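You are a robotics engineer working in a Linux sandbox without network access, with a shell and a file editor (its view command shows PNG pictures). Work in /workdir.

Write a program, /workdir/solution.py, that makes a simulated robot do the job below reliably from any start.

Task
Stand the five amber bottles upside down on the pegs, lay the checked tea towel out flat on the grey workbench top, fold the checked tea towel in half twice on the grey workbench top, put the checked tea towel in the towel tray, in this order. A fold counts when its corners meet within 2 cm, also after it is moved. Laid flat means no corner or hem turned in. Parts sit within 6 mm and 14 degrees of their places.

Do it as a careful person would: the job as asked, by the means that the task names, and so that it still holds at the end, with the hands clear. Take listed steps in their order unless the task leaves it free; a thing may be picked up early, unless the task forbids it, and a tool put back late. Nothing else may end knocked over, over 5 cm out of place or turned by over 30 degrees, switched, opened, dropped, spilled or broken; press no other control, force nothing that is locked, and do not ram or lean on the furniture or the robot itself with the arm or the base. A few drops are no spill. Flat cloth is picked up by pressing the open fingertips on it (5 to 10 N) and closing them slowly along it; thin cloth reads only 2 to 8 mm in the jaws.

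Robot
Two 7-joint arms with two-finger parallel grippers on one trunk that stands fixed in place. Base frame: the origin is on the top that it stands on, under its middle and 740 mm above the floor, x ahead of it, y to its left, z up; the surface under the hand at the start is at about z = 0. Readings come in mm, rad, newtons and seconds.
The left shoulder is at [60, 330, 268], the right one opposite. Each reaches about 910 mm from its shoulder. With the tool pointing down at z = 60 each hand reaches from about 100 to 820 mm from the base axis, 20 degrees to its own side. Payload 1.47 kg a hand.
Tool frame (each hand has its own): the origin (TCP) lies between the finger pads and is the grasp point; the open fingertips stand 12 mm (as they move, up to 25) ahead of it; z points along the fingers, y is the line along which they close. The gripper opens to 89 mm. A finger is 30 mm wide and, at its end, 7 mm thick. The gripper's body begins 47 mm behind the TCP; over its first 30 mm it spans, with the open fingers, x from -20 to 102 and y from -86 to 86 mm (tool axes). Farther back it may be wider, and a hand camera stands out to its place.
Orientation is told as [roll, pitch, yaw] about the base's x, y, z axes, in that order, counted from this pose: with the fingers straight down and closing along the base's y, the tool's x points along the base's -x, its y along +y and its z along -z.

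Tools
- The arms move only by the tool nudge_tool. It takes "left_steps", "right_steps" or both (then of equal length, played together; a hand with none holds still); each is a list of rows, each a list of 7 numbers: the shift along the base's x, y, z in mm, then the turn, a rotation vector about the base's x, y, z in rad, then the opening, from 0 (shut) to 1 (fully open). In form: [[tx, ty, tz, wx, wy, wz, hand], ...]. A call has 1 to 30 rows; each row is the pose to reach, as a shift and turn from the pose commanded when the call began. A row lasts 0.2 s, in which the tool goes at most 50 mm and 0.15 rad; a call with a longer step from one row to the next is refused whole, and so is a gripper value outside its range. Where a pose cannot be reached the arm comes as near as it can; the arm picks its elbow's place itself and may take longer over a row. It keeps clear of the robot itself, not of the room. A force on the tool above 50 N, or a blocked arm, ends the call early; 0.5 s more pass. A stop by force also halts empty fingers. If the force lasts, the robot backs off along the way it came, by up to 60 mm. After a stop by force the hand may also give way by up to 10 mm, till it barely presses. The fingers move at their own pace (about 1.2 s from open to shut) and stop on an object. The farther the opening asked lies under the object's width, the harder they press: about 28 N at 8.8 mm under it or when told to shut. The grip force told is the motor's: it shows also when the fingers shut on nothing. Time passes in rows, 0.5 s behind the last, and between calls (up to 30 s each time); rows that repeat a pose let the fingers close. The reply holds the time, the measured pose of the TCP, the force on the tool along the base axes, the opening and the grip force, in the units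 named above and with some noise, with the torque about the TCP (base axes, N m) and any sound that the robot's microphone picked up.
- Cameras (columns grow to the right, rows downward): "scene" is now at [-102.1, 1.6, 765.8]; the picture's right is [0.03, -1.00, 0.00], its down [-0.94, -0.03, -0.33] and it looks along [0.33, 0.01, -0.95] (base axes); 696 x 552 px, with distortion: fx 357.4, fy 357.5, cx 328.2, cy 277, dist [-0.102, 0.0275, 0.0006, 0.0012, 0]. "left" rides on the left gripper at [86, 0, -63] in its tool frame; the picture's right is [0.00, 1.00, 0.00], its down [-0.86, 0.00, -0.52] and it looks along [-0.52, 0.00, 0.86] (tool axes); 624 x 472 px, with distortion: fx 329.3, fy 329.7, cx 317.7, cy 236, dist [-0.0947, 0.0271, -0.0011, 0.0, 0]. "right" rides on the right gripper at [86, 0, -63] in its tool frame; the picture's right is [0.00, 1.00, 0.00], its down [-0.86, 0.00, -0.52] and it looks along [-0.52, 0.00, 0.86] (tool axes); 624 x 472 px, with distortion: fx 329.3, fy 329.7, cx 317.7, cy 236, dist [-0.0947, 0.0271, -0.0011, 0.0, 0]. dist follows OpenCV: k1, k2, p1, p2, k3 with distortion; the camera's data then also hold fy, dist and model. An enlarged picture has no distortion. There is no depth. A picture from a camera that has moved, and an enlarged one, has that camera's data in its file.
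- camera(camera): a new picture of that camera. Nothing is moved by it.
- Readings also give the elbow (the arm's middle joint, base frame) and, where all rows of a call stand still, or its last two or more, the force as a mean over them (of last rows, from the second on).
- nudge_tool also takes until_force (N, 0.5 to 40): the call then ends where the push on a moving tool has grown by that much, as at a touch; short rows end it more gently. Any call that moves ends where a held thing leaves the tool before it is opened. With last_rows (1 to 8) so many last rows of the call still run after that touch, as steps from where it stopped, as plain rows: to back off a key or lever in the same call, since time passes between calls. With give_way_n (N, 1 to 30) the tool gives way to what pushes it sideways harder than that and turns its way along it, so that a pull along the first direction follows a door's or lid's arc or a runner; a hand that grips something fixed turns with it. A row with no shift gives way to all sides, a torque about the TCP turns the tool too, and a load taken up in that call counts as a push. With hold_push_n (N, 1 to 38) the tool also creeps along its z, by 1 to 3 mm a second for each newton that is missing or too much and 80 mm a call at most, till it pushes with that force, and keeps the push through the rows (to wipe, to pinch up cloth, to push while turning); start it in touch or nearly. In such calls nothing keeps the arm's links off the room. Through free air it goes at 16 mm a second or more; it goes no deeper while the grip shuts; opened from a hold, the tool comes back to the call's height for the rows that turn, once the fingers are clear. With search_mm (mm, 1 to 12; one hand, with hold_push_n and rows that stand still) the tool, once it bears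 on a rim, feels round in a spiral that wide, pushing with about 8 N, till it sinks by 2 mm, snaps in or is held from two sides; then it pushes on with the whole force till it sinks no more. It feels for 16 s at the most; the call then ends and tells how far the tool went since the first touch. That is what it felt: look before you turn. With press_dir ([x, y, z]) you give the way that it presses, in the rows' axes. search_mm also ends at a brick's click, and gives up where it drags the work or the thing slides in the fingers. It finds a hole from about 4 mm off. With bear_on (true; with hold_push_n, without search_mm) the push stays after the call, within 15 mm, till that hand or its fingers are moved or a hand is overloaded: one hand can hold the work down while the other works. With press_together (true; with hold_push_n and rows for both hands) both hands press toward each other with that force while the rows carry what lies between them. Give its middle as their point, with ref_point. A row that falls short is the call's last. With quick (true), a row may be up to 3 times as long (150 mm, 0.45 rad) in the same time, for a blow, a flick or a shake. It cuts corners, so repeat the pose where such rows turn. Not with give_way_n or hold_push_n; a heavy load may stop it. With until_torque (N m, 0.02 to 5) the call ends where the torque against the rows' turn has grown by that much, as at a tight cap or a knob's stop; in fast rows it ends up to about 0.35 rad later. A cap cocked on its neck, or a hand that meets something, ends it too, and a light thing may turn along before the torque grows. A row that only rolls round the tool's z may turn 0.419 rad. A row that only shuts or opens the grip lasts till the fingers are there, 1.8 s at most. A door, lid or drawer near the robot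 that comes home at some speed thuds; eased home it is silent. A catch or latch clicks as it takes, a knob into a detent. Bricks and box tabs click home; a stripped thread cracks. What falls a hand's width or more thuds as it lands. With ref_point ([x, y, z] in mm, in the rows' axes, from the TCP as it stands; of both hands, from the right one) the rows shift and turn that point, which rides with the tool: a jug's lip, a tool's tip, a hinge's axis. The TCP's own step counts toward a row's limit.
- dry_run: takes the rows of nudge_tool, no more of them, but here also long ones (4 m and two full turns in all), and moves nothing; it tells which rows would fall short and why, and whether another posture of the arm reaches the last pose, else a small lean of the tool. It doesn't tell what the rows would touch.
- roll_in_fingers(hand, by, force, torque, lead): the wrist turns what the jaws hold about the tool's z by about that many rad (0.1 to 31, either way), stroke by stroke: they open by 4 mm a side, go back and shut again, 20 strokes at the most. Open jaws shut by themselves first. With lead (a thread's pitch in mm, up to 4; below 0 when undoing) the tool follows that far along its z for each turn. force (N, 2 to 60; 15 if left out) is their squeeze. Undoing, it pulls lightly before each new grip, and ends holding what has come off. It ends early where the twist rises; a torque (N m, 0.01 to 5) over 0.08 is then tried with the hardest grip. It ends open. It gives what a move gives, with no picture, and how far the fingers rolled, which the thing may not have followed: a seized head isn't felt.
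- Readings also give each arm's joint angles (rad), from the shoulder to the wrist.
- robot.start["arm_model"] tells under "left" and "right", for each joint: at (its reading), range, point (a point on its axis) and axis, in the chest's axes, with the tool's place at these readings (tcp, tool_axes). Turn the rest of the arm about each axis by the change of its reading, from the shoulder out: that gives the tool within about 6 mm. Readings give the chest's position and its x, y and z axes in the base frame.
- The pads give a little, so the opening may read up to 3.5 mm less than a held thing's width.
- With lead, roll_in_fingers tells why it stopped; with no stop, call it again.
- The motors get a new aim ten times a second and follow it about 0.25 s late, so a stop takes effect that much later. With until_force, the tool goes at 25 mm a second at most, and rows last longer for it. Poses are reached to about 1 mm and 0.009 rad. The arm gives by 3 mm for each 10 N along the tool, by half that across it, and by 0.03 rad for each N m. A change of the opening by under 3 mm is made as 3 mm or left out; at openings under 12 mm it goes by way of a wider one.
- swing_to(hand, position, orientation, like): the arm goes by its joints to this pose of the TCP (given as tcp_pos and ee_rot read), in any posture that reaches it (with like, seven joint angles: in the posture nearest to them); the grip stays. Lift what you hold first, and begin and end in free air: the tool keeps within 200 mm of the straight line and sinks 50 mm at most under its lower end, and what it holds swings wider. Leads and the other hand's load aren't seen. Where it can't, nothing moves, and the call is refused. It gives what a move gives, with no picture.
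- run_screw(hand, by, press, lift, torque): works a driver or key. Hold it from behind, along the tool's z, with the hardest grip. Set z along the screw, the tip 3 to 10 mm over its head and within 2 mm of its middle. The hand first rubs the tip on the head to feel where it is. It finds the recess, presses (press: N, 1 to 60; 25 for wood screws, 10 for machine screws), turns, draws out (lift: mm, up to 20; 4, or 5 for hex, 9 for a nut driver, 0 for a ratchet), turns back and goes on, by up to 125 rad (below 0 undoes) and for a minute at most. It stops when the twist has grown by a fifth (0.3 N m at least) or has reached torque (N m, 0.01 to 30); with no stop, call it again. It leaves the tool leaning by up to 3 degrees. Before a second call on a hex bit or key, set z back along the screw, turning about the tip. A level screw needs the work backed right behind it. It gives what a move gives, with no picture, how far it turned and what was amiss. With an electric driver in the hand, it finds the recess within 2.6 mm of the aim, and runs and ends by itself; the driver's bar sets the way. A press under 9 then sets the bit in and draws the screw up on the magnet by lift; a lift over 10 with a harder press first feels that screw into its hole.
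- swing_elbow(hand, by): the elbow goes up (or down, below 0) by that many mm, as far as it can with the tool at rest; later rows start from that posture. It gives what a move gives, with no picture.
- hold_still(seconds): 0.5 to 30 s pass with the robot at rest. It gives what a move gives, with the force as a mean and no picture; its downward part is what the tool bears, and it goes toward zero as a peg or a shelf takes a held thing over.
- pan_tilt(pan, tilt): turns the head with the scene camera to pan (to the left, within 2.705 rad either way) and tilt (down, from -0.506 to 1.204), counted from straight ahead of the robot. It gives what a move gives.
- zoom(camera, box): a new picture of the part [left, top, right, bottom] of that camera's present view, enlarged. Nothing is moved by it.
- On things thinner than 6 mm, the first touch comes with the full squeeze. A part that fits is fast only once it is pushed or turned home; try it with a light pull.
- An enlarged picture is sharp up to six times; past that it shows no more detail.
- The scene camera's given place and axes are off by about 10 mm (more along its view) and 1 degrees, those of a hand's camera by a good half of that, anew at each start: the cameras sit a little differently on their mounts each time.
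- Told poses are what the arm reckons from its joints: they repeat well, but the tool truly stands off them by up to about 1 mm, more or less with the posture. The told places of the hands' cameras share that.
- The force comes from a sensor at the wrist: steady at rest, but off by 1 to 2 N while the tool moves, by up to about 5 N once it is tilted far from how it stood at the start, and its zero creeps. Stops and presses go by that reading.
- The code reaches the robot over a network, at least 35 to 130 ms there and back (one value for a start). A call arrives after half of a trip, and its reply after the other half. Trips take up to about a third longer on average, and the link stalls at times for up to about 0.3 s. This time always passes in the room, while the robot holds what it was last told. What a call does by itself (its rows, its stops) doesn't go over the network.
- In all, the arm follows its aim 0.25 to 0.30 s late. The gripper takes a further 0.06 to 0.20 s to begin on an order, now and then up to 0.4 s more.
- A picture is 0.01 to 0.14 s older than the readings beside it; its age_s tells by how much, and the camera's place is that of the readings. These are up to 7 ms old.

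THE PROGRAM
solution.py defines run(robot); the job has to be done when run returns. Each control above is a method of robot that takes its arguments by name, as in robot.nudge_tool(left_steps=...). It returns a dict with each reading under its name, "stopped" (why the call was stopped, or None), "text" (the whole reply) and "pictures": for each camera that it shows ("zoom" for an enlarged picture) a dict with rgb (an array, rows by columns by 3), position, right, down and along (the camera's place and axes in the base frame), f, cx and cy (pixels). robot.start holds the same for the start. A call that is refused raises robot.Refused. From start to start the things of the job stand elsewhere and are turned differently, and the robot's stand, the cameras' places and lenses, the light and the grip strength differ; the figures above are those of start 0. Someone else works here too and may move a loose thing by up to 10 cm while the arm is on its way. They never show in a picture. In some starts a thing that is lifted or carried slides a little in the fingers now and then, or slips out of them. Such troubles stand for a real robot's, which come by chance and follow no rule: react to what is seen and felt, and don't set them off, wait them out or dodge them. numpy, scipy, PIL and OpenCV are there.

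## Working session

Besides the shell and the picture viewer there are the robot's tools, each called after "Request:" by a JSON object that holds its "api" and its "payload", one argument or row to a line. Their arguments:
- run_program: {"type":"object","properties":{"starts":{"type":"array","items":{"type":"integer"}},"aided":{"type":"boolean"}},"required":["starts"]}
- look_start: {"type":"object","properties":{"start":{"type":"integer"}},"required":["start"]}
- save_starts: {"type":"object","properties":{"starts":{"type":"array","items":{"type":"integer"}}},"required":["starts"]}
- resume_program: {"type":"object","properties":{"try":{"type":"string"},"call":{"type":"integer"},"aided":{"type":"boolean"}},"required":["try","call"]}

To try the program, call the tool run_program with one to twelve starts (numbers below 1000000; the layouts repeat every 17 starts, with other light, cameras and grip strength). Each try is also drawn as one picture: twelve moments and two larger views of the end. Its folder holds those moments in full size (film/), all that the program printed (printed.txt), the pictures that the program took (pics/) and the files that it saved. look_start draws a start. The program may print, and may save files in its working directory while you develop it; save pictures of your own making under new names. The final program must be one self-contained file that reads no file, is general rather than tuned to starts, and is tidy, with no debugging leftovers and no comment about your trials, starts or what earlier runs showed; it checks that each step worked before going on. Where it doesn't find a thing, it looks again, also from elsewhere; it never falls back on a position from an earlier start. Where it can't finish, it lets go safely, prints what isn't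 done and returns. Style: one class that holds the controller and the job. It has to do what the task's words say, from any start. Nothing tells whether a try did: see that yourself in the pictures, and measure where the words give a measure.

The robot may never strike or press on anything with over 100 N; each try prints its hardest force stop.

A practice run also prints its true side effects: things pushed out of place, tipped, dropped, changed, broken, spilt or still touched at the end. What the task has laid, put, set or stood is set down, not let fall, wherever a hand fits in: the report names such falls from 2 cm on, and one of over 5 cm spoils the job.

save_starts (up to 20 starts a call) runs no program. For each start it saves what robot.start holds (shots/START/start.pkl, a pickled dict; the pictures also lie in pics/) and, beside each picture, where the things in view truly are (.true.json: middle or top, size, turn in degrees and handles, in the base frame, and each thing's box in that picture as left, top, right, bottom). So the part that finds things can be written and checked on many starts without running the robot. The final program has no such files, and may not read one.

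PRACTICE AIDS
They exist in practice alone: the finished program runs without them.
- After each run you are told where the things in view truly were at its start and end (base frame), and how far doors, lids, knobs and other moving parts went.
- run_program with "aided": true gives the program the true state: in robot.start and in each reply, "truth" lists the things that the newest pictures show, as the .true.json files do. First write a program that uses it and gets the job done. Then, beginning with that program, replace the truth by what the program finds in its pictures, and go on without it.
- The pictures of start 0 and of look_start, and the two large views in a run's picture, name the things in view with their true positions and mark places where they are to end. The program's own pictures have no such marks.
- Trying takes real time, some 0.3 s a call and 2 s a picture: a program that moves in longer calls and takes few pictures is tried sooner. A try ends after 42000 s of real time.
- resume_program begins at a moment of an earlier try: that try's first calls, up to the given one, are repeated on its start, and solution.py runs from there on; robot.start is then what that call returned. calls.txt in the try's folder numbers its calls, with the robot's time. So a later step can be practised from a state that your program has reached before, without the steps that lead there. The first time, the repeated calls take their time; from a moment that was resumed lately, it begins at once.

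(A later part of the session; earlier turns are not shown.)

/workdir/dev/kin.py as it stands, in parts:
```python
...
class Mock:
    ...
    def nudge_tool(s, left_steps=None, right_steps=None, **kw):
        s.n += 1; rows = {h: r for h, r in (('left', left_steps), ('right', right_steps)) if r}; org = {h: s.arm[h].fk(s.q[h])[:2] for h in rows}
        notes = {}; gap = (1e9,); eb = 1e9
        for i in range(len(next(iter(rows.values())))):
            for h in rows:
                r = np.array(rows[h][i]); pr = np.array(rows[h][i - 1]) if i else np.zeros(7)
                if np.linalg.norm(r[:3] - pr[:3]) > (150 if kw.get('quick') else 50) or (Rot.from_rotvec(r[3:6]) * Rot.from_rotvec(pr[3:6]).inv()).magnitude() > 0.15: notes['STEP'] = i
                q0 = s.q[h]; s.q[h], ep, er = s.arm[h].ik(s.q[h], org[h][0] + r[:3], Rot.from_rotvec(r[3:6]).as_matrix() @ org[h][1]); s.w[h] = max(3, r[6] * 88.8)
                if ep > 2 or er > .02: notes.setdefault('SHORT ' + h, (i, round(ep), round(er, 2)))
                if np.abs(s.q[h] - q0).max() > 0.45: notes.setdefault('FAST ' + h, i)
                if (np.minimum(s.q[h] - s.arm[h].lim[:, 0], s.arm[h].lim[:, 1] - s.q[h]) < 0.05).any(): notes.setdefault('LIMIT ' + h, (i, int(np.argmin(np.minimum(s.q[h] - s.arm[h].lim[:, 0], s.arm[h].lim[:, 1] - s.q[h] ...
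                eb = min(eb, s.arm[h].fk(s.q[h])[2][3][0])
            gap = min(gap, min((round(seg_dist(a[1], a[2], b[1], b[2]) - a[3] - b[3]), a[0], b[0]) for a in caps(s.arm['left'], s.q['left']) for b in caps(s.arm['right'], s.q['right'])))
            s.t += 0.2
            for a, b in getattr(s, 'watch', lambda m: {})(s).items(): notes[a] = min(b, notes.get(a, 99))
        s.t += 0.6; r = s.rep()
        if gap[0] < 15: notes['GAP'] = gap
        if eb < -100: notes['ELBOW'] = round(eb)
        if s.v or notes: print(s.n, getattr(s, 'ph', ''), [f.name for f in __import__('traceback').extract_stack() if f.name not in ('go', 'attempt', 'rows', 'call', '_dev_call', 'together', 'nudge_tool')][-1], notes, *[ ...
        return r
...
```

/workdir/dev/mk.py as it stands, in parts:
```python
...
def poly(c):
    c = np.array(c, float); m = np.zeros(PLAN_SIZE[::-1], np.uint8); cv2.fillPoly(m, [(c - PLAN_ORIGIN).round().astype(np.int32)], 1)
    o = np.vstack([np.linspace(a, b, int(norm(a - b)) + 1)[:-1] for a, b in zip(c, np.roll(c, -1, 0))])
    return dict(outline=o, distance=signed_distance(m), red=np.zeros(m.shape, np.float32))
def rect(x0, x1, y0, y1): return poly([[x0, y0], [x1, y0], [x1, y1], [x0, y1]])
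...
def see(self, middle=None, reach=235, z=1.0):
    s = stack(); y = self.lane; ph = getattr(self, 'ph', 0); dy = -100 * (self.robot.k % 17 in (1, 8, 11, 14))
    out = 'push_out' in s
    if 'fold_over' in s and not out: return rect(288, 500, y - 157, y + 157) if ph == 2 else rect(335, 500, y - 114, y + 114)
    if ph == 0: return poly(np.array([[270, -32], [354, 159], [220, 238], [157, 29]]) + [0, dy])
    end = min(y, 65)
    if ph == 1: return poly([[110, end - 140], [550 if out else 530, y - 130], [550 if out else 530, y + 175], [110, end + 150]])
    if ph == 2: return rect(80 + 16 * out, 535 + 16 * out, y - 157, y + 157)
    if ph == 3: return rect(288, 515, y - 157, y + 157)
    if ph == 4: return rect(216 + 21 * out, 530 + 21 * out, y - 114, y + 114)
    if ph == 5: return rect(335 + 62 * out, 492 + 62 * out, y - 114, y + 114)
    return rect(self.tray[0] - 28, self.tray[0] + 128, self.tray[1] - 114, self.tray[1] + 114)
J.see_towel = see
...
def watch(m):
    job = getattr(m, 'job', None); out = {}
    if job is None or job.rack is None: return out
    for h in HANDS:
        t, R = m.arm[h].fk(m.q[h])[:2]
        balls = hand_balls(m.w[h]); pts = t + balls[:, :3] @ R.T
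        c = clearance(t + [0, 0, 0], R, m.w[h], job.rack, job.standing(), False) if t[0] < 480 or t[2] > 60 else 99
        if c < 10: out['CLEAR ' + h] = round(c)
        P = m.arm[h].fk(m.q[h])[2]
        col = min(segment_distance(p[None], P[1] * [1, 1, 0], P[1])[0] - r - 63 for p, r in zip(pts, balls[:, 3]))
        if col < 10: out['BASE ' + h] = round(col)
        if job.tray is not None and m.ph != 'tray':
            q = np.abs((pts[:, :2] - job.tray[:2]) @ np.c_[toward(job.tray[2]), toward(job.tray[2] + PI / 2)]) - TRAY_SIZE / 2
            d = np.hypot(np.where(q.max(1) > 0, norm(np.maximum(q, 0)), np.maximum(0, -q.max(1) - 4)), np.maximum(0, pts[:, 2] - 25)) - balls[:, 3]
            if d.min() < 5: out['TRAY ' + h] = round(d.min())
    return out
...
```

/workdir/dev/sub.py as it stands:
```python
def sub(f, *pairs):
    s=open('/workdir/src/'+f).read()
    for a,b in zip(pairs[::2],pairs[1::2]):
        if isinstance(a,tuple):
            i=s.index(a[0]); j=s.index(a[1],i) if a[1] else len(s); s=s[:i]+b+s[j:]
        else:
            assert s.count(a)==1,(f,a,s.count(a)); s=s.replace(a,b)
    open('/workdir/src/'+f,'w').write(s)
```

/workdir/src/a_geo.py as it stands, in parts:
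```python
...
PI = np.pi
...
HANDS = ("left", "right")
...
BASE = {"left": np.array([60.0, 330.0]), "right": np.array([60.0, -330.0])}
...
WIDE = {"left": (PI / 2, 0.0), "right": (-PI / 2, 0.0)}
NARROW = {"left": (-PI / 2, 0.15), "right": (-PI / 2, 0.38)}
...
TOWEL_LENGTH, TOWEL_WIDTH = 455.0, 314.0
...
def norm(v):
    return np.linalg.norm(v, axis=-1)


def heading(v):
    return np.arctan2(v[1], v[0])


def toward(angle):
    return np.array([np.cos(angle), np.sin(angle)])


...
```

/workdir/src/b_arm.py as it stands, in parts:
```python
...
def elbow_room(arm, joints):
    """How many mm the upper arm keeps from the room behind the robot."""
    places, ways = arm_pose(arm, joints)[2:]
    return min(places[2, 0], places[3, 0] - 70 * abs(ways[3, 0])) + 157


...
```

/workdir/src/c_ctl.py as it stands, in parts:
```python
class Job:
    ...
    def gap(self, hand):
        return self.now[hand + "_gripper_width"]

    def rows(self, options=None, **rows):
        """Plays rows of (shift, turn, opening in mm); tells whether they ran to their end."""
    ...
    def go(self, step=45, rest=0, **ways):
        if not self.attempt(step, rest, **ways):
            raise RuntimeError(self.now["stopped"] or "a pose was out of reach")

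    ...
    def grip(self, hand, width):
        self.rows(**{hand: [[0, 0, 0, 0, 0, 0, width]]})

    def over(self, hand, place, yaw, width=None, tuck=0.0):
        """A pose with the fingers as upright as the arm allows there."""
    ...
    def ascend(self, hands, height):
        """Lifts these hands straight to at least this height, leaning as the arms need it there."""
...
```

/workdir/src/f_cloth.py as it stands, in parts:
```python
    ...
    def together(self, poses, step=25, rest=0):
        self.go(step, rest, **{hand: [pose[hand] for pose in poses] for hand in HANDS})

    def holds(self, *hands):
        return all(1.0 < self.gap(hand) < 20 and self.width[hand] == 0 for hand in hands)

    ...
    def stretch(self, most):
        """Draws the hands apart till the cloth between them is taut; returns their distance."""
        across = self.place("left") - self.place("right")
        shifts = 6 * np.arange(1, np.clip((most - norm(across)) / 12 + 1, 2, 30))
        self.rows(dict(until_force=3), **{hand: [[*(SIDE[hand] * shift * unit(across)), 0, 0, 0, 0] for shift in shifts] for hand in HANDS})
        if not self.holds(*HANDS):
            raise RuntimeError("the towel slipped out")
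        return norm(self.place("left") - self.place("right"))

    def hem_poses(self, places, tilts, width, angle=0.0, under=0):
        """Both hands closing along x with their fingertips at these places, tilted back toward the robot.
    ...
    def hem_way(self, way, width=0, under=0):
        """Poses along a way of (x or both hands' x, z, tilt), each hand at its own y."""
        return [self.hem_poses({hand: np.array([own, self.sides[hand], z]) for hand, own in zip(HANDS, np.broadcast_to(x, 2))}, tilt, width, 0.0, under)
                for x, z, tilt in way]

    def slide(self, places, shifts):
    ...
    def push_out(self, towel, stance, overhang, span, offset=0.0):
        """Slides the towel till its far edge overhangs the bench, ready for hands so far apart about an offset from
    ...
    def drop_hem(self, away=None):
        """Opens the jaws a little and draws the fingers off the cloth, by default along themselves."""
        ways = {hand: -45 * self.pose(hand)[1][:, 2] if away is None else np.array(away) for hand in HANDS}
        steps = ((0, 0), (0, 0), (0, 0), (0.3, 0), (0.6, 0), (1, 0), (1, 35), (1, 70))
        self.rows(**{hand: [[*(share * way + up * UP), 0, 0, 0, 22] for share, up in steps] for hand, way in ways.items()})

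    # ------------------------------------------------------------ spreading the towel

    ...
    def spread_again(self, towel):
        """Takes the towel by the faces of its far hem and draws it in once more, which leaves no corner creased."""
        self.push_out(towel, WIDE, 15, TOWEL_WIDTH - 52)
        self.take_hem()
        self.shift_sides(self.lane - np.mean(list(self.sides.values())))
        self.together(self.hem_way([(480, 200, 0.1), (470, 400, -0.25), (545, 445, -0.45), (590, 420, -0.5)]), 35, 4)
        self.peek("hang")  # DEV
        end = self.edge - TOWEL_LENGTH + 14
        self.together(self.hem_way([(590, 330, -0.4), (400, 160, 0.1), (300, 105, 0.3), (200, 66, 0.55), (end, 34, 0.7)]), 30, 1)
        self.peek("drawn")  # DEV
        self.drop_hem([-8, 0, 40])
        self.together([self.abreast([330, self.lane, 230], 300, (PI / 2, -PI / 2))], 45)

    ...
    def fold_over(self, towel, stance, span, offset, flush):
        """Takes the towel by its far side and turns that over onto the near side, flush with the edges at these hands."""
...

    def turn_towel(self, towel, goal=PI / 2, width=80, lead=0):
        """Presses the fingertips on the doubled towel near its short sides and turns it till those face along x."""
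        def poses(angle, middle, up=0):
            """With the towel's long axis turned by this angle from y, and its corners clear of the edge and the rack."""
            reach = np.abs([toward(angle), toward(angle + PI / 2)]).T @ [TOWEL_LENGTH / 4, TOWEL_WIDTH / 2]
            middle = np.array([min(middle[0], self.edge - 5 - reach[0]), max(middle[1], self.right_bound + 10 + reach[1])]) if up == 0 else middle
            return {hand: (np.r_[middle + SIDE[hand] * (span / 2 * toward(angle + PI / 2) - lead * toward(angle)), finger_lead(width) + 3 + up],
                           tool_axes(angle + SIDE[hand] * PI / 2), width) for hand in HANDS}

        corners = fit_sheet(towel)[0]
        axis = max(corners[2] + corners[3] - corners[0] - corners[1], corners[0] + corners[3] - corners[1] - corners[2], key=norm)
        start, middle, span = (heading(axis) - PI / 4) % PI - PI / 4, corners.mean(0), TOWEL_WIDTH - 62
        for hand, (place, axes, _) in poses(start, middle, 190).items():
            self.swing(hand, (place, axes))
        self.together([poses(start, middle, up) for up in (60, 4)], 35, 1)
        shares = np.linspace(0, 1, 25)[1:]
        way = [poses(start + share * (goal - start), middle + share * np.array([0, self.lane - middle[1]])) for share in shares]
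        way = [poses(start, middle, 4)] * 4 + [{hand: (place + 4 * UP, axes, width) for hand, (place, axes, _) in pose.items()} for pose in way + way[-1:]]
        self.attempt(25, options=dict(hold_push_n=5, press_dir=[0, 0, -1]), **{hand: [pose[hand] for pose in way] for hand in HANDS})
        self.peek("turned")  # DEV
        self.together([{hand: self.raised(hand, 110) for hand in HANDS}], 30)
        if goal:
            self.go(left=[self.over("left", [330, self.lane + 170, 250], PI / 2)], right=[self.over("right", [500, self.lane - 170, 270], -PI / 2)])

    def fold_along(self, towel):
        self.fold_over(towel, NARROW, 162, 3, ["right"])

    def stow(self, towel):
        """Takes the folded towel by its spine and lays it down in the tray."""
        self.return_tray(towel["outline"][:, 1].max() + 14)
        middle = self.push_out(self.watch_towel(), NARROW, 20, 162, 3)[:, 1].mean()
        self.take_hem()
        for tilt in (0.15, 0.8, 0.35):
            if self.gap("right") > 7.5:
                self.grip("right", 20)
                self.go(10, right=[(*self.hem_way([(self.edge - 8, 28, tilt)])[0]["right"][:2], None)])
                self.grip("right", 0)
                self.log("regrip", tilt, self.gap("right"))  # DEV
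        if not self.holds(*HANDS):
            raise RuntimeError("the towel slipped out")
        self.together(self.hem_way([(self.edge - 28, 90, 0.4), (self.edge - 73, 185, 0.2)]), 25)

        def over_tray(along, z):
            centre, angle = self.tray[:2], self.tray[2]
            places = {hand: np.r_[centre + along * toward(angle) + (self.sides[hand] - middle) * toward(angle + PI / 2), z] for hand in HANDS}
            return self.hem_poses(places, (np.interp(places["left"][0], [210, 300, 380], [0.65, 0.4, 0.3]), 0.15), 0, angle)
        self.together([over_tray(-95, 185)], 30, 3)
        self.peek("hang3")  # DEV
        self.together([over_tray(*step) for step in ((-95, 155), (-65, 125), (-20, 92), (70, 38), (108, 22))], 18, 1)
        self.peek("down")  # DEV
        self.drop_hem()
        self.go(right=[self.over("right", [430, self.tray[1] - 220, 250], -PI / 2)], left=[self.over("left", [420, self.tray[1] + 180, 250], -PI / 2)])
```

```bash
cd /workdir && python3 - <<'E'
exec(open('/workdir/dev/sub.py').read())
sub('f_cloth.py',
 ('''        steps = ((0, 0), (0, 0), (0, 0), (0.3, 0)''', '''    # ------------------------------------------------------------ spreading'''),
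 '''        self.rows(**{hand: [[*(share * way), 0, 0, 0, 22] for share in (0, 0, 0, 0.3, 0.6, 1)] for hand, way in ways.items()})
        self.ascend(HANDS, 180)

''',
 '''        """Poses along a way of (x or both hands' x, z, tilt), each hand at its own y."""
        return [self.hem_poses({hand: np.array([own, self.sides[hand], z]) for hand, own in zip(HANDS, np.broadcast_to(x, 2))}, tilt, width, 0.0, under)
                for x, z, tilt in way]
''', '''        """Poses along a way of (x or both hands' x, z, tilt), each hand at its own y; near its base it tilts back more."""
        poses = []
        for x, z, tilt in way:
            places = {hand: np.array([own, self.sides[hand], z]) for hand, own in zip(HANDS, np.broadcast_to(x, 2))}
            least = np.interp([norm(places[hand][:2] - BASE[hand]) for hand in HANDS], [230, 262, 340, 420], [0.14, 0, -0.25, -0.5])
            poses.append(self.hem_poses(places, np.maximum(tilt, least), width, 0.0, under))
        return poses
''',
 '''        self.push_out(towel, WIDE, 15, TOWEL_WIDTH - 52)
''', '''        self.push_out(towel, WIDE, 15, min(TOWEL_WIDTH - 52, 2 * (self.lane - self.right_bound - 35)))
''',
 'def turn_towel(self, towel, goal=PI / 2, width=80, lead=0):', 'def turn_towel(self, towel, goal=-PI / 2, width=80, lead=0):',
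 'start, middle, span = (heading(axis) - PI / 4) % PI - PI / 4,', 'start, middle, span = (heading(axis) + PI / 4) % PI - 3 * PI / 4,',
 '''            self.go(left=[self.over("left", [330, self.lane + 170, 250], PI / 2)], right=[self.over("right", [500, self.lane - 170, 270], -PI / 2)])
''', '''            self.go(left=[self.over("left", [500, self.lane + 170, 270], PI / 2)], right=[self.over("right", [330, self.lane - 170, 250], -PI / 2)])
''',
 'self.fold_over(towel, NARROW, 162, 3, ["right"])', 'self.fold_over(towel, NARROW, 162, -3, ["left"])',
 'NARROW, 20, 162, 3)[:, 1]', 'NARROW, 20, 162, -3)[:, 1]',
 ('''            if self.gap("right") > 7.5:''', '''        if not self.holds(*HANDS):
            raise RuntimeError("the towel slipped out")
        self.together(self.hem_way([(self.edge - 28'''),
 '''            if self.gap("left") > 7.5:
                self.grip("left", 20)
                self.go(10, left=[(*self.hem_way([(self.edge - 8, 28, tilt)])[0]["left"][:2], None)])
                self.grip("left", 0)
                self.log("regrip", tilt, self.gap("left"))  # DEV
''')
s=open('/workdir/dev/mk.py').read()
s=s.replace("    return rect(self.tray[0] - 28, self.tray[0] + 128, self.tray[1] - 114, self.tray[1] + 114)","    return poly([self.tray[:2] + a * toward(self.tray[2]) + b * toward(self.tray[2] + PI / 2) for a, b in ((-28, -114), (128, -114), (128, 114), (-28, 114))])")
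s=s.replace("        if col < 10:","        er = elbow_room(job.arms[h], m.q[h])\n        if er < 15: out['ROOM ' + h] = round(er)\n        if col < 10:")
open('/workdir/dev/mk.py','w').write(s)
s=open('/workdir/dev/kin.py').read()
s=s.replace("if eb < -100:","if eb < -135:")
open('/workdir/dev/kin.py','w').write(s)
E
./build.sh x4 && (FLAP=left python3 dev/mk.py q 0 1 2 3 4 5 6 7 8 > /tmp/m1.txt 2>&1 & FLAP=right python3 dev/mk.py q 9 10 11 12 13 14 15 16 > /tmp/m2.txt 2>&1; wait; cat /tmp/m1.txt /tmp/m2.txt | grep -v "^   pinch" | cut -c1-200)
```

```text
/workdir/dev/kin.py:29: RuntimeWarning: divide by zero encountered in scalar divide
  q = np.clip(q + d * min(1, 0.1 / np.abs(d).max()), s.lim[:, 0], s.lim[:, 1])
== 0
   bench 535.5 -144.81 37.19
   move tray [328. 337.  16.] [328. 392.   0.]
   move tray [328. 392.   0.] [328. 337.  16.]
calls 138 time 310
== 1
   bench 535.5 -221.0 -39.0
   move tray [302. 237.  -8.] [302. 316.   0.]
   move tray [302. 316.   0.] [302. 237.  -8.]
calls 138 time 316
== 2
   bench 535.5 -89.31 104.69
   move tray [348. 373.   4.] [348. 448.   0.]
106 fold_along fold_over {'CLEAR right': 6} l[349, 186, 42] r[347, 2, 44]
107 fold_along drop_hem {'CLEAR right': 6} l[339, 193, 86] r[337, -15, 84]
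   move tray [348. 448.   0.] [348. 373.   4.]
calls 138 time 314
== 3
   bench 535.5 -115.55 66.45
   move tray [324. 399.   1.] [324. 421.   0.]
calls 130 time 297
== 4
   bench 535.5 -44.63 111.0
   move tray [313. 382.  11.] [313. 492.   0.]
20 spread pinch {'CLEAR right': 9} r[287, 2, 23]
21 spread pinch {'CLEAR right': 9} r[287, 2, 23]
43 spread spread {'CLEAR right': 8} l[150, 210, 50] r[150, -30, 50]
57 spread_again take_hem {'FAST right': 5} l[550, 254, 66] r[548, 12, 66]
60 spread_again take_hem {'SHORT right': (0, 6, np.float64(0.02)), 'FAST right': 0} l[542, 254, 52] r[553, 20, 53]
62 spread_again spread_again {'SHORT right': (0, 15, np.float64(0.04))} l[578, 237, 442] r[604, 6, 469]
trying again, as a pose was out of reach
   TROUBLE a pose was out of reach
63 spread_again put_down {'SHORT right': (0, 14, np.float64(0.04)), 'ROOM left': 9, 'FAST left': 13, 'LIMIT left': (13, 4)} l[320, 226, 104] r[522, 84, 184]
64 spread_again let_go {'LIMIT left': (0, 4), 'SHORT right': (3, 4, np.float64(0.01)), 'FAST right': 3} l[320, 226, 179] r[514, 75, 255]
76 spread_again take_hem {'FAST right': 5} l[550, 254, 66] r[548, 12, 66]
79 spread_again take_hem {'SHORT right': (0, 6, np.float64(0.02)), 'FAST right': 0} l[542, 254, 52] r[553, 20, 53]
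81 spread_again spread_again {'SHORT right': (0, 15, np.float64(0.04))} l[578, 237, 442] r[604, 6, 469]
trying again, as a pose was out of reach
   TROUBLE a pose was out of reach
82 spread_again put_down {'SHORT right': (0, 14, np.float64(0.04)), 'ROOM left': 9, 'FAST left': 13, 'LIMIT left': (13, 4)} l[320, 226, 104] r[522, 84, 184]
83 spread_again let_go {'LIMIT left': (0, 4), 'SHORT right': (3, 4, np.float64(0.01)), 'FAST right': 3} l[320, 226, 179] r[514, 75, 255]
95 spread_again take_hem {'FAST right': 5} l[550, 254, 66] r[548, 12, 66]
98 spread_again take_hem {'SHORT right': (0, 6, np.float64(0.02)), 'FAST right': 0} l[542, 254, 52] r[553, 20, 53]
100 spread_again spread_again {'SHORT right': (0, 15, np.float64(0.04))} l[578, 237, 442] r[604, 6, 469]
trying again, as a pose was out of reach
   TROUBLE a pose was out of reach
101 spread_again put_down {'SHORT right': (0, 14, np.float64(0.04)), 'ROOM left': 9, 'FAST left': 13, 'LIMIT left': (13, 4)} l[320, 226, 104] r[522, 84, 184]
102 spread_again let_go {'LIMIT left': (0, 4), 'SHORT right': (3, 4, np.float64(0.01)), 'FAST right': 3} l[320, 226, 179] r[514, 75, 255]
114 spread_again take_hem {'FAST right': 5} l[550, 254, 66] r[548, 12, 66]
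117 spread_again take_hem {'SHORT right': (0, 6, np.float64(0.02)), 'FAST right': 0} l[542, 254, 52] r[553, 20, 53]
119 spread_again spread_again {'SHORT right': (0, 15, np.float64(0.04))} l[578, 237, 442] r[604, 6, 469]
trying again, as a pose was out of reach
   TROUBLE a pose was out of reach
120 spread_again put_down {'SHORT right': (0, 14, np.float64(0.04)), 'ROOM left': 9, 'FAST left': 13, 'LIMIT left': (13, 4)} l[320, 226, 104] r[522, 84, 184]
121 spread_again let_go {'LIMIT left': (0, 4), 'SHORT right': (3, 4, np.float64(0.01)), 'FAST right': 3} l[320, 226, 179] r[514, 75, 255]
133 spread_again take_hem {'FAST right': 5} l[550, 254, 66] r[548, 12, 66]
136 spread_again take_hem {'SHORT right': (0, 6, np.float64(0.02)), 'FAST right': 0} l[542, 254, 52] r[553, 20, 53]
138 spread_again spread_again {'SHORT right': (0, 15, np.float64(0.04))} l[578, 237, 442] r[604, 6, 469]
trying again, as a pose was out of reach
   TROUBLE a pose was out of reach
139 spread_again put_down {'SHORT right': (0, 14, np.float64(0.04)), 'ROOM left': 9, 'FAST left': 13, 'LIMIT left': (13, 4)} l[320, 226, 104] r[522, 84, 184]
140 spread_again let_go {'LIMIT left': (0, 4), 'SHORT right': (3, 4, np.float64(0.01)), 'FAST right': 3} l[320, 226, 179] r[514, 75, 255]
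152 spread_again take_hem {'FAST right': 5} l[550, 254, 66] r[548, 12, 66]
155 spread_again take_hem {'SHORT right': (0, 6, np.float64(0.02)), 'FAST right': 0} l[542, 254, 52] r[553, 20, 53]
157 spread_again spread_again {'SHORT right': (0, 15, np.float64(0.04))} l[578, 237, 442] r[604, 6, 469]
trying again, as a pose was out of reach
   TROUBLE a pose was out of reach
158 spread_again put_down {'SHORT right': (0, 14, np.float64(0.04)), 'ROOM left': 9, 'FAST left': 13, 'LIMIT left': (13, 4)} l[320, 226, 104] r[522, 84, 184]
159 spread_again let_go {'LIMIT left': (0, 4), 'SHORT right': (3, 4, np.float64(0.01)), 'FAST right': 3} l[320, 226, 179] r[514, 75, 255]
171 spread_again take_hem {'FAST right': 5} l[550, 254, 66] r[548, 12, 66]
174 spread_again take_hem {'SHORT right': (0, 6, np.float64(0.02)), 'FAST right': 0} l[542, 254, 52] r[553, 20, 53]
176 spread_again spread_again {'SHORT right': (0, 15, np.float64(0.04))} l[578, 237, 442] r[604, 6, 469]
trying again, as a pose was out of reach
   TROUBLE a pose was out of reach
177 spread_again put_down {'SHORT right': (0, 14, np.float64(0.04)), 'ROOM left': 9, 'FAST left': 13, 'LIMIT left': (13, 4)} l[320, 226, 104] r[522, 84, 184]
178 spread_again let_go {'LIMIT left': (0, 4), 'SHORT right': (3, 4, np.float64(0.01)), 'FAST right': 3} l[320, 226, 179] r[514, 75, 255]
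190 spread_again take_hem {'FAST right': 5} l[550, 254, 66] r[548, 12, 66]
193 spread_again take_hem {'SHORT right': (0, 6, np.float64(0.02)), 'FAST right': 0} l[542, 254, 52] r[553, 20, 53]
195 spread_again spread_again {'SHORT right': (0, 15, np.float64(0.04))} l[578, 237, 442] r[604, 6, 469]
trying again, as a pose was out of reach
   TROUBLE a pose was out of reach
196 spread_again put_down {'SHORT right': (0, 14, np.float64(0.04)), 'ROOM left': 9, 'FAST left': 13, 'LIMIT left': (13, 4)} l[320, 226, 104] r[522, 84, 184]
197 spread_again let_go {'LIMIT left': (0, 4), 'SHORT right': (3, 4, np.float64(0.01)), 'FAST right': 3} l[320, 226, 179] r[514, 75, 255]
209 spread_again take_hem {'FAST right': 5} l[550, 254, 66] r[548, 12, 66]
212 spread_again take_hem {'SHORT right': (0, 6, np.float64(0.02)), 'FAST right': 0} l[542, 254, 52] r[553, 20, 53]
214 spread_again spread_again {'SHORT right': (0, 15, np.float64(0.04))} l[578, 237, 442] r[604, 6, 469]
trying again, as a pose was out of reach
   TROUBLE a pose was out of reach
215 spread_again put_down {'SHORT right': (0, 14, np.float64(0.04)), 'ROOM left': 9, 'FAST left': 13, 'LIMIT left': (13, 4)} l[320, 226, 104] r[522, 84, 184]
216 spread_again let_go {'LIMIT left': (0, 4), 'SHORT right': (3, 4, np.float64(0.01)), 'FAST right': 3} l[320, 226, 179] r[514, 75, 255]
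228 spread_again take_hem {'FAST right': 5} l[550, 254, 66] r[548, 12, 66]
231 spread_again take_hem {'SHORT right': (0, 6, np.float64(0.02)), 'FAST right': 0} l[542, 254, 52] r[553, 20, 53]
233 spread_again spread_again {'SHORT right': (0, 15, np.float64(0.04))} l[578, 237, 442] r[604, 6, 469]
trying again, as a pose was out of reach
   TROUBLE a pose was out of reach
234 spread_again put_down {'SHORT right': (0, 14, np.float64(0.04)), 'ROOM left': 9, 'FAST left': 13, 'LIMIT left': (13, 4)} l[320, 226, 104] r[522, 84, 184]
235 spread_again let_go {'LIMIT left': (0, 4), 'SHORT right': (3, 4, np.float64(0.01)), 'FAST right': 3} l[320, 226, 179] r[514, 75, 255]
247 spread_again take_hem {'FAST right': 5} l[550, 254, 66] r[548, 12, 66]
250 spread_again take_hem {'SHORT right': (0, 6, np.float64(0.02)), 'FAST right': 0} l[542, 254, 52] r[553, 20, 53]
252 spread_again spread_again {'SHORT right': (0, 15, np.float64(0.04))} l[578, 237, 442] r[604, 6, 469]
trying again, as a pose was out of reach
   TROUBLE a pose was out of reach
253 spread_again put_down {'SHORT right': (0, 14, np.float64(0.04)), 'ROOM left': 9, 'FAST left': 13, 'LIMIT left': (13, 4)} l[320, 226, 104] r[522, 84, 184]
254 spread_again let_go {'LIMIT left': (0, 4), 'SHORT right': (3, 4, np.float64(0.01)), 'FAST right': 3} l[320, 226, 179] r[514, 75, 255]
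266 spread_again take_hem {'FAST right': 5} l[550, 254, 66] r[548, 12, 66]
269 spread_again take_hem {'SHORT right': (0, 6, np.float64(0.02)), 'FAST right': 0} l[542, 254, 52] r[553, 20, 53]
271 spread_again spread_again {'SHORT right': (0, 15, np.float64(0.04))} l[578, 237, 442] r[604, 6, 469]
trying again, as a pose was out of reach
   TROUBLE a pose was out of reach
272 spread_again put_down {'SHORT right': (0, 14, np.float64(0.04)), 'ROOM left': 9, 'FAST left': 13, 'LIMIT left': (13, 4)} l[320, 226, 104] r[522, 84, 184]
273 spread_again let_go {'LIMIT left': (0, 4), 'SHORT right': (3, 4, np.float64(0.01)), 'FAST right': 3} l[320, 226, 179] r[514, 75, 255]
285 spread_again take_hem {'FAST right': 5} l[550, 254, 66] r[548, 12, 66]
288 spread_again take_hem {'SHORT right': (0, 6, np.float64(0.02)), 'FAST right': 0} l[542, 254, 52] r[553, 20, 53]
290 spread_again spread_again {'SHORT right': (0, 15, np.float64(0.04))} l[578, 237, 442] r[604, 6, 469]
trying again, as a pose was out of reach
   TROUBLE a pose was out of reach
291 spread_again put_down {'SHORT right': (0, 14, np.float64(0.04)), 'ROOM left': 9, 'FAST left': 13, 'LIMIT left': (13, 4)} l[320, 226, 104] r[522, 84, 184]
292 spread_again let_go {'LIMIT left': (0, 4), 'SHORT right': (3, 4, np.float64(0.01)), 'FAST right': 3} l[320, 226, 179] r[514, 75, 255]
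   move tray [313. 492.   0.] [313. 382.  11.]
Traceback (most recent call last):
  File "<string>", line 1780, in run
  File "<string>", line 1807, in experiment
  File "<string>", line 1721, in handle_towel
RuntimeError: the towel is not folded and in the tray

calls 303 time 691
== 5
   bench 535.5 -123.66 58.34
   move tray [348. 367.  -3.] [348. 413.   0.]
   move tray [348. 413.   0.] [348. 367.  -3.]
calls 138 time 313
== 6
   bench 535.5 -68.04 111.0
   move tray [311. 337.   9.] [311. 469.   0.]
64 spread_again drop_hem {'BASE left': 7} l[103, 247, 93] r[103, -25, 93]
65 spread_again ascend {'BASE left': 7} l[103, 247, 180] r[103, -25, 180]
80 fold_across fold_over {'CLEAR right': 9} l[307, 247, 41] r[301, -25, 40]
81 fold_across drop_hem {'CLEAR right': 9} l[308, 247, 86] r[290, -25, 84]
   move tray [311. 469.   0.] [311. 364.   0.]
   move tray [311. 364.   0.] [311. 337.   9.]
calls 146 time 330
== 7
   bench 535.5 -113.42 68.58
   move tray [360. 373.  -3.] [360. 424.   0.]
   move tray [360. 424.   0.] [360. 373.  -3.]
calls 138 time 313
== 8
   bench 535.5 -241.81 -59.81
   move tray [307. 286.  -5.] [307. 295.   0.]
calls 130 time 297
== 9
   bench 535.5 -150.49 31.51
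calls 122 time 282
== 10
   bench 535.5 -120.55 61.45
   move tray [340. 331.  12.] [340. 416.   0.]
   move tray [340. 416.   0.] [340. 331.   0.]
calls 138 time 313
== 11
   bench 535.5 -200.76 -18.76
   move tray [309. 267.   1.] [309. 336.   0.]
   move tray [309. 336.   0.] [309. 267.   1.]
calls 138 time 313
== 12
   bench 535.5 -118.49 63.51
   move tray [354. 383.   5.] [354. 419.   0.]
   move tray [354. 419.   0.] [354. 383.   5.]
calls 138 time 311
== 13
   bench 535.5 -105.38 76.62
calls 122 time 282
== 14
   bench 535.5 -217.0 -35.0
   move tray [318. 278.   4.] [318. 320.   0.]
   move tray [318. 320.   0.] [318. 278.   4.]
calls 138 time 311
== 15
   bench 535.5 -41.49 111.0
   move tray [361. 438.  -2.] [361. 496.   0.]
43 spread spread {'CLEAR right': 8} l[150, 214, 50] r[150, -26, 50]
57 spread_again take_hem {'SHORT right': (5, 3, np.float64(0.01)), 'FAST right': 5} l[550, 251, 66] r[547, 15, 66]
58 spread_again take_hem {'SHORT right': (3, 2, np.float64(0.0)), 'FAST right': 7, 'GAP': (12, 'cam', 'cam')} l[511, 251, 41] r[524, 23, 41]
59 spread_again take_hem {'SHORT right': (0, 10, np.float64(0.03)), 'FAST right': 6, 'GAP': (14, 'cam', 'cam')} l[550, 251, 26] r[548, 15, 26]
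60 spread_again take_hem {'SHORT right': (0, 6, np.float64(0.02)), 'FAST right': 0, 'GAP': (13, 'cam', 'cam')} l[542, 251, 52] r[553, 22, 53]
62 spread_again spread_again {'SHORT right': (0, 15, np.float64(0.04))} l[578, 234, 442] r[604, 10, 469]
trying again, as a pose was out of reach
   TROUBLE a pose was out of reach
63 spread_again put_down {'SHORT right': (0, 14, np.float64(0.04)), 'ROOM left': 11, 'FAST left': 13, 'LIMIT left': (13, 4), 'SHORT left': (15, 6, np.float64(0.01))} l[287, 223, 56] r[408, 170, 114]
64 spread_again let_go {'LIMIT left': (0, 4), 'SHORT right': (4, 6, np.float64(0.01)), 'FAST right': 4, 'ROOM left': 14, 'GAP': (-1, 'fore', 'fore')} l[287, 223, 131] r[406, 164, 188]
   too close
66 spread_again ascend {'SHORT right': (0, 3, np.float64(0.01))} r[406, 164, 205]
76 spread_again take_hem {'SHORT right': (5, 3, np.float64(0.01)), 'FAST right': 5} l[550, 251, 66] r[547, 15, 66]
77 spread_again take_hem {'SHORT right': (3, 2, np.float64(0.0)), 'FAST right': 7, 'GAP': (12, 'cam', 'cam')} l[511, 251, 41] r[524, 23, 41]
78 spread_again take_hem {'SHORT right': (0, 10, np.float64(0.03)), 'FAST right': 6, 'GAP': (14, 'cam', 'cam')} l[550, 251, 26] r[548, 15, 26]
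79 spread_again take_hem {'SHORT right': (0, 6, np.float64(0.02)), 'FAST right': 0, 'GAP': (13, 'cam', 'cam')} l[542, 251, 52] r[553, 22, 53]
81 spread_again spread_again {'SHORT right': (0, 15, np.float64(0.04))} l[578, 234, 442] r[604, 10, 469]
trying again, as a pose was out of reach
   TROUBLE a pose was out of reach
82 spread_again put_down {'SHORT right': (0, 14, np.float64(0.04)), 'ROOM left': 11, 'FAST left': 13, 'LIMIT left': (13, 4), 'SHORT left': (15, 6, np.float64(0.01))} l[287, 223, 56] r[408, 170, 114]
83 spread_again let_go {'LIMIT left': (0, 4), 'SHORT right': (4, 6, np.float64(0.01)), 'FAST right': 4, 'ROOM left': 14, 'GAP': (-1, 'fore', 'fore')} l[287, 223, 131] r[406, 164, 188]
   too close
85 spread_again ascend {'SHORT right': (0, 3, np.float64(0.01))} r[406, 164, 205]
95 spread_again take_hem {'SHORT right': (5, 3, np.float64(0.01)), 'FAST right': 5} l[550, 251, 66] r[547, 15, 66]
96 spread_again take_hem {'SHORT right': (3, 2, np.float64(0.0)), 'FAST right': 7, 'GAP': (12, 'cam', 'cam')} l[511, 251, 41] r[524, 23, 41]
97 spread_again take_hem {'SHORT right': (0, 10, np.float64(0.03)), 'FAST right': 6, 'GAP': (14, 'cam', 'cam')} l[550, 251, 26] r[548, 15, 26]
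98 spread_again take_hem {'SHORT right': (0, 6, np.float64(0.02)), 'FAST right': 0, 'GAP': (13, 'cam', 'cam')} l[542, 251, 52] r[553, 22, 53]
100 spread_again spread_again {'SHORT right': (0, 15, np.float64(0.04))} l[578, 234, 442] r[604, 10, 469]
trying again, as a pose was out of reach
   TROUBLE a pose was out of reach
101 spread_again put_down {'SHORT right': (0, 14, np.float64(0.04)), 'ROOM left': 11, 'FAST left': 13, 'LIMIT left': (13, 4), 'SHORT left': (15, 6, np.float64(0.01))} l[287, 223, 56] r[408, 170, 114]
102 spread_again let_go {'LIMIT left': (0, 4), 'SHORT right': (4, 6, np.float64(0.01)), 'FAST right': 4, 'ROOM left': 14, 'GAP': (-1, 'fore', 'fore')} l[287, 223, 131] r[406, 164, 188]
   too close
104 spread_again ascend {'SHORT right': (0, 3, np.float64(0.01))} r[406, 164, 205]
114 spread_again take_hem {'SHORT right': (5, 3, np.float64(0.01)), 'FAST right': 5} l[550, 251, 66] r[547, 15, 66]
115 spread_again take_hem {'SHORT right': (3, 2, np.float64(0.0)), 'FAST right': 7, 'GAP': (12, 'cam', 'cam')} l[511, 251, 41] r[524, 23, 41]
116 spread_again take_hem {'SHORT right': (0, 10, np.float64(0.03)), 'FAST right': 6, 'GAP': (14, 'cam', 'cam')} l[550, 251, 26] r[548, 15, 26]
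117 spread_again take_hem {'SHORT right': (0, 6, np.float64(0.02)), 'FAST right': 0, 'GAP': (13, 'cam', 'cam')} l[542, 251, 52] r[553, 22, 53]
119 spread_again spread_again {'SHORT right': (0, 15, np.float64(0.04))} l[578, 234, 442] r[604, 10, 469]
trying again, as a pose was out of reach
   TROUBLE a pose was out of reach
120 spread_again put_down {'SHORT right': (0, 14, np.float64(0.04)), 'ROOM left': 11, 'FAST left': 13, 'LIMIT left': (13, 4), 'SHORT left': (15, 6, np.float64(0.01))} l[287, 223, 56] r[408, 170, 114]
121 spread_again let_go {'LIMIT left': (0, 4), 'SHORT right': (4, 6, np.float64(0.01)), 'FAST right': 4, 'ROOM left': 14, 'GAP': (-1, 'fore', 'fore')} l[287, 223, 131] r[406, 164, 188]
   too close
123 spread_again ascend {'SHORT right': (0, 3, np.float64(0.01))} r[406, 164, 205]
133 spread_again take_hem {'SHORT right': (5, 3, np.float64(0.01)), 'FAST right': 5} l[550, 251, 66] r[547, 15, 66]
134 spread_again take_hem {'SHORT right': (3, 2, np.float64(0.0)), 'FAST right': 7, 'GAP': (12, 'cam', 'cam')} l[511, 251, 41] r[524, 23, 41]
135 spread_again take_hem {'SHORT right': (0, 10, np.float64(0.03)), 'FAST right': 6, 'GAP': (14, 'cam', 'cam')} l[550, 251, 26] r[548, 15, 26]
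136 spread_again take_hem {'SHORT right': (0, 6, np.float64(0.02)), 'FAST right': 0, 'GAP': (13, 'cam', 'cam')} l[542, 251, 52] r[553, 22, 53]
138 spread_again spread_again {'SHORT right': (0, 15, np.float64(0.04))} l[578, 234, 442] r[604, 10, 469]
trying again, as a pose was out of reach
   TROUBLE a pose was out of reach
139 spread_again put_down {'SHORT right': (0, 14, np.float64(0.04)), 'ROOM left': 11, 'FAST left': 13, 'LIMIT left': (13, 4), 'SHORT left': (15, 6, np.float64(0.01))} l[287, 223, 56] r[408, 170, 114]
140 spread_again let_go {'LIMIT left': (0, 4), 'SHORT right': (4, 6, np.float64(0.01)), 'FAST right': 4, 'ROOM left': 14, 'GAP': (-1, 'fore', 'fore')} l[287, 223, 131] r[406, 164, 188]
   too close
142 spread_again ascend {'SHORT right': (0, 3, np.float64(0.01))} r[406, 164, 205]
152 spread_again take_hem {'SHORT right': (5, 3, np.float64(0.01)), 'FAST right': 5} l[550, 251, 66] r[547, 15, 66]
153 spread_again take_hem {'SHORT right': (3, 2, np.float64(0.0)), 'FAST right': 7, 'GAP': (12, 'cam', 'cam')} l[511, 251, 41] r[524, 23, 41]
154 spread_again take_hem {'SHORT right': (0, 10, np.float64(0.03)), 'FAST right': 6, 'GAP': (14, 'cam', 'cam')} l[550, 251, 26] r[548, 15, 26]
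155 spread_again take_hem {'SHORT right': (0, 6, np.float64(0.02)), 'FAST right': 0, 'GAP': (13, 'cam', 'cam')} l[542, 251, 52] r[553, 22, 53]
157 spread_again spread_again {'SHORT right': (0, 15, np.float64(0.04))} l[578, 234, 442] r[604, 10, 469]
trying again, as a pose was out of reach
   TROUBLE a pose was out of reach
158 spread_again put_down {'SHORT right': (0, 14, np.float64(0.04)), 'ROOM left': 11, 'FAST left': 13, 'LIMIT left': (13, 4), 'SHORT left': (15, 6, np.float64(0.01))} l[287, 223, 56] r[408, 170, 114]
159 spread_again let_go {'LIMIT left': (0, 4), 'SHORT right': (4, 6, np.float64(0.01)), 'FAST right': 4, 'ROOM left': 14, 'GAP': (-1, 'fore', 'fore')} l[287, 223, 131] r[406, 164, 188]
   too close
161 spread_again ascend {'SHORT right': (0, 3, np.float64(0.01))} r[406, 164, 205]
171 spread_again take_hem {'SHORT right': (5, 3, np.float64(0.01)), 'FAST right': 5} l[550, 251, 66] r[547, 15, 66]
172 spread_again take_hem {'SHORT right': (3, 2, np.float64(0.0)), 'FAST right': 7, 'GAP': (12, 'cam', 'cam')} l[511, 251, 41] r[524, 23, 41]
173 spread_again take_hem {'SHORT right': (0, 10, np.float64(0.03)), 'FAST right': 6, 'GAP': (14, 'cam', 'cam')} l[550, 251, 26] r[548, 15, 26]
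174 spread_again take_hem {'SHORT right': (0, 6, np.float64(0.02)), 'FAST right': 0, 'GAP': (13, 'cam', 'cam')} l[542, 251, 52] r[553, 22, 53]
176 spread_again spread_again {'SHORT right': (0, 15, np.float64(0.04))} l[578, 234, 442] r[604, 10, 469]
trying again, as a pose was out of reach
   TROUBLE a pose was out of reach
177 spread_again put_down {'SHORT right': (0, 14, np.float64(0.04)), 'ROOM left': 11, 'FAST left': 13, 'LIMIT left': (13, 4), 'SHORT left': (15, 6, np.float64(0.01))} l[287, 223, 56] r[408, 170, 114]
178 spread_again let_go {'LIMIT left': (0, 4), 'SHORT right': (4, 6, np.float64(0.01)), 'FAST right': 4, 'ROOM left': 14, 'GAP': (-1, 'fore', 'fore')} l[287, 223, 131] r[406, 164, 188]
   too close
180 spread_again ascend {'SHORT right': (0, 3, np.float64(0.01))} r[406, 164, 205]
190 spread_again take_hem {'SHORT right': (5, 3, np.float64(0.01)), 'FAST right': 5} l[550, 251, 66] r[547, 15, 66]
191 spread_again take_hem {'SHORT right': (3, 2, np.float64(0.0)), 'FAST right': 7, 'GAP': (12, 'cam', 'cam')} l[511, 251, 41] r[524, 23, 41]
192 spread_again take_hem {'SHORT right': (0, 10, np.float64(0.03)), 'FAST right': 6, 'GAP': (14, 'cam', 'cam')} l[550, 251, 26] r[548, 15, 26]
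193 spread_again take_hem {'SHORT right': (0, 6, np.float64(0.02)), 'FAST right': 0, 'GAP': (13, 'cam', 'cam')} l[542, 251, 52] r[553, 22, 53]
195 spread_again spread_again {'SHORT right': (0, 15, np.float64(0.04))} l[578, 234, 442] r[604, 10, 469]
trying again, as a pose was out of reach
   TROUBLE a pose was out of reach
196 spread_again put_down {'SHORT right': (0, 14, np.float64(0.04)), 'ROOM left': 11, 'FAST left': 13, 'LIMIT left': (13, 4), 'SHORT left': (15, 6, np.float64(0.01))} l[287, 223, 56] r[408, 170, 114]
197 spread_again let_go {'LIMIT left': (0, 4), 'SHORT right': (4, 6, np.float64(0.01)), 'FAST right': 4, 'ROOM left': 14, 'GAP': (-1, 'fore', 'fore')} l[287, 223, 131] r[406, 164, 188]
   too close
199 spread_again ascend {'SHORT right': (0, 3, np.float64(0.01))} r[406, 164, 205]
209 spread_again take_hem {'SHORT right': (5, 3, np.float64(0.01)), 'FAST right': 5} l[550, 251, 66] r[547, 15, 66]
210 spread_again take_hem {'SHORT right': (3, 2, np.float64(0.0)), 'FAST right': 7, 'GAP': (12, 'cam', 'cam')} l[511, 251, 41] r[524, 23, 41]
211 spread_again take_hem {'SHORT right': (0, 10, np.float64(0.03)), 'FAST right': 6, 'GAP': (14, 'cam', 'cam')} l[550, 251, 26] r[548, 15, 26]
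212 spread_again take_hem {'SHORT right': (0, 6, np.float64(0.02)), 'FAST right': 0, 'GAP': (13, 'cam', 'cam')} l[542, 251, 52] r[553, 22, 53]
214 spread_again spread_again {'SHORT right': (0, 15, np.float64(0.04))} l[578, 234, 442] r[604, 10, 469]
trying again, as a pose was out of reach
   TROUBLE a pose was out of reach
215 spread_again put_down {'SHORT right': (0, 14, np.float64(0.04)), 'ROOM left': 11, 'FAST left': 13, 'LIMIT left': (13, 4), 'SHORT left': (15, 6, np.float64(0.01))} l[287, 223, 56] r[408, 170, 114]
216 spread_again let_go {'LIMIT left': (0, 4), 'SHORT right': (4, 6, np.float64(0.01)), 'FAST right': 4, 'ROOM left': 14, 'GAP': (-1, 'fore', 'fore')} l[287, 223, 131] r[406, 164, 188]
   too close
218 spread_again ascend {'SHORT right': (0, 3, np.float64(0.01))} r[406, 164, 205]
228 spread_again take_hem {'SHORT right': (5, 3, np.float64(0.01)), 'FAST right': 5} l[550, 251, 66] r[547, 15, 66]
229 spread_again take_hem {'SHORT right': (3, 2, np.float64(0.0)), 'FAST right': 7, 'GAP': (12, 'cam', 'cam')} l[511, 251, 41] r[524, 23, 41]
230 spread_again take_hem {'SHORT right': (0, 10, np.float64(0.03)), 'FAST right': 6, 'GAP': (14, 'cam', 'cam')} l[550, 251, 26] r[548, 15, 26]
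231 spread_again take_hem {'SHORT right': (0, 6, np.float64(0.02)), 'FAST right': 0, 'GAP': (13, 'cam', 'cam')} l[542, 251, 52] r[553, 22, 53]
233 spread_again spread_again {'SHORT right': (0, 15, np.float64(0.04))} l[578, 234, 442] r[604, 10, 469]
trying again, as a pose was out of reach
   TROUBLE a pose was out of reach
234 spread_again put_down {'SHORT right': (0, 14, np.float64(0.04)), 'ROOM left': 11, 'FAST left': 13, 'LIMIT left': (13, 4), 'SHORT left': (15, 6, np.float64(0.01))} l[287, 223, 56] r[408, 170, 114]
235 spread_again let_go {'LIMIT left': (0, 4), 'SHORT right': (4, 6, np.float64(0.01)), 'FAST right': 4, 'ROOM left': 14, 'GAP': (-1, 'fore', 'fore')} l[287, 223, 131] r[406, 164, 188]
   too close
237 spread_again ascend {'SHORT right': (0, 3, np.float64(0.01))} r[406, 164, 205]
247 spread_again take_hem {'SHORT right': (5, 3, np.float64(0.01)), 'FAST right': 5} l[550, 251, 66] r[547, 15, 66]
248 spread_again take_hem {'SHORT right': (3, 2, np.float64(0.0)), 'FAST right': 7, 'GAP': (12, 'cam', 'cam')} l[511, 251, 41] r[524, 23, 41]
249 spread_again take_hem {'SHORT right': (0, 10, np.float64(0.03)), 'FAST right': 6, 'GAP': (14, 'cam', 'cam')} l[550, 251, 26] r[548, 15, 26]
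250 spread_again take_hem {'SHORT right': (0, 6, np.float64(0.02)), 'FAST right': 0, 'GAP': (13, 'cam', 'cam')} l[542, 251, 52] r[553, 22, 53]
252 spread_again spread_again {'SHORT right': (0, 15, np.float64(0.04))} l[578, 234, 442] r[604, 10, 469]
trying again, as a pose was out of reach
   TROUBLE a pose was out of reach
253 spread_again put_down {'SHORT right': (0, 14, np.float64(0.04)), 'ROOM left': 11, 'FAST left': 13, 'LIMIT left': (13, 4), 'SHORT left': (15, 6, np.float64(0.01))} l[287, 223, 56] r[408, 170, 114]
254 spread_again let_go {'LIMIT left': (0, 4), 'SHORT right': (4, 6, np.float64(0.01)), 'FAST right': 4, 'ROOM left': 14, 'GAP': (-1, 'fore', 'fore')} l[287, 223, 131] r[406, 164, 188]
   too close
256 spread_again ascend {'SHORT right': (0, 3, np.float64(0.01))} r[406, 164, 205]
266 spread_again take_hem {'SHORT right': (5, 3, np.float64(0.01)), 'FAST right': 5} l[550, 251, 66] r[547, 15, 66]
267 spread_again take_hem {'SHORT right': (3, 2, np.float64(0.0)), 'FAST right': 7, 'GAP': (12, 'cam', 'cam')} l[511, 251, 41] r[524, 23, 41]
268 spread_again take_hem {'SHORT right': (0, 10, np.float64(0.03)), 'FAST right': 6, 'GAP': (14, 'cam', 'cam')} l[550, 251, 26] r[548, 15, 26]
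269 spread_again take_hem {'SHORT right': (0, 6, np.float64(0.02)), 'FAST right': 0, 'GAP': (13, 'cam', 'cam')} l[542, 251, 52] r[553, 22, 53]
271 spread_again spread_again {'SHORT right': (0, 15, np.float64(0.04))} l[578, 234, 442] r[604, 10, 469]
trying again, as a pose was out of reach
   TROUBLE a pose was out of reach
272 spread_again put_down {'SHORT right': (0, 14, np.float64(0.04)), 'ROOM left': 11, 'FAST left': 13, 'LIMIT left': (13, 4), 'SHORT left': (15, 6, np.float64(0.01))} l[287, 223, 56] r[408, 170, 114]
273 spread_again let_go {'LIMIT left': (0, 4), 'SHORT right': (4, 6, np.float64(0.01)), 'FAST right': 4, 'ROOM left': 14, 'GAP': (-1, 'fore', 'fore')} l[287, 223, 131] r[406, 164, 188]
   too close
275 spread_again ascend {'SHORT right': (0, 3, np.float64(0.01))} r[406, 164, 205]
285 spread_again take_hem {'SHORT right': (5, 3, np.float64(0.01)), 'FAST right': 5} l[550, 251, 66] r[547, 15, 66]
286 spread_again take_hem {'SHORT right': (3, 2, np.float64(0.0)), 'FAST right': 7, 'GAP': (12, 'cam', 'cam')} l[511, 251, 41] r[524, 23, 41]
287 spread_again take_hem {'SHORT right': (0, 10, np.float64(0.03)), 'FAST right': 6, 'GAP': (14, 'cam', 'cam')} l[550, 251, 26] r[548, 15, 26]
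288 spread_again take_hem {'SHORT right': (0, 6, np.float64(0.02)), 'FAST right': 0, 'GAP': (13, 'cam', 'cam')} l[542, 251, 52] r[553, 22, 53]
290 spread_again spread_again {'SHORT right': (0, 15, np.float64(0.04))} l[578, 234, 442] r[604, 10, 469]
trying again, as a pose was out of reach
   TROUBLE a pose was out of reach
291 spread_again put_down {'SHORT right': (0, 14, np.float64(0.04)), 'ROOM left': 11, 'FAST left': 13, 'LIMIT left': (13, 4), 'SHORT left': (15, 6, np.float64(0.01))} l[287, 223, 56] r[408, 170, 114]
292 spread_again let_go {'LIMIT left': (0, 4), 'SHORT right': (4, 6, np.float64(0.01)), 'FAST right': 4, 'ROOM left': 14, 'GAP': (-1, 'fore', 'fore')} l[287, 223, 131] r[406, 164, 188]
   too close
294 spread_again ascend {'SHORT right': (0, 3, np.float64(0.01))} r[406, 164, 205]
   move tray [361. 496.   0.] [361. 438.  -2.]
Traceback (most recent call last):
  File "<string>", line 1780, in run
  File "<string>", line 1807, in experiment
  File "<string>", line 1721, in handle_towel
RuntimeError: the towel is not folded and in the tray

calls 303 time 695
== 16
   bench 535.5 -92.74 89.26
   move tray [328. 350. -11.] [328. 444.   0.]
   move tray [328. 444.   0.] [328. 350.   0.]
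calls 138 time 316
```

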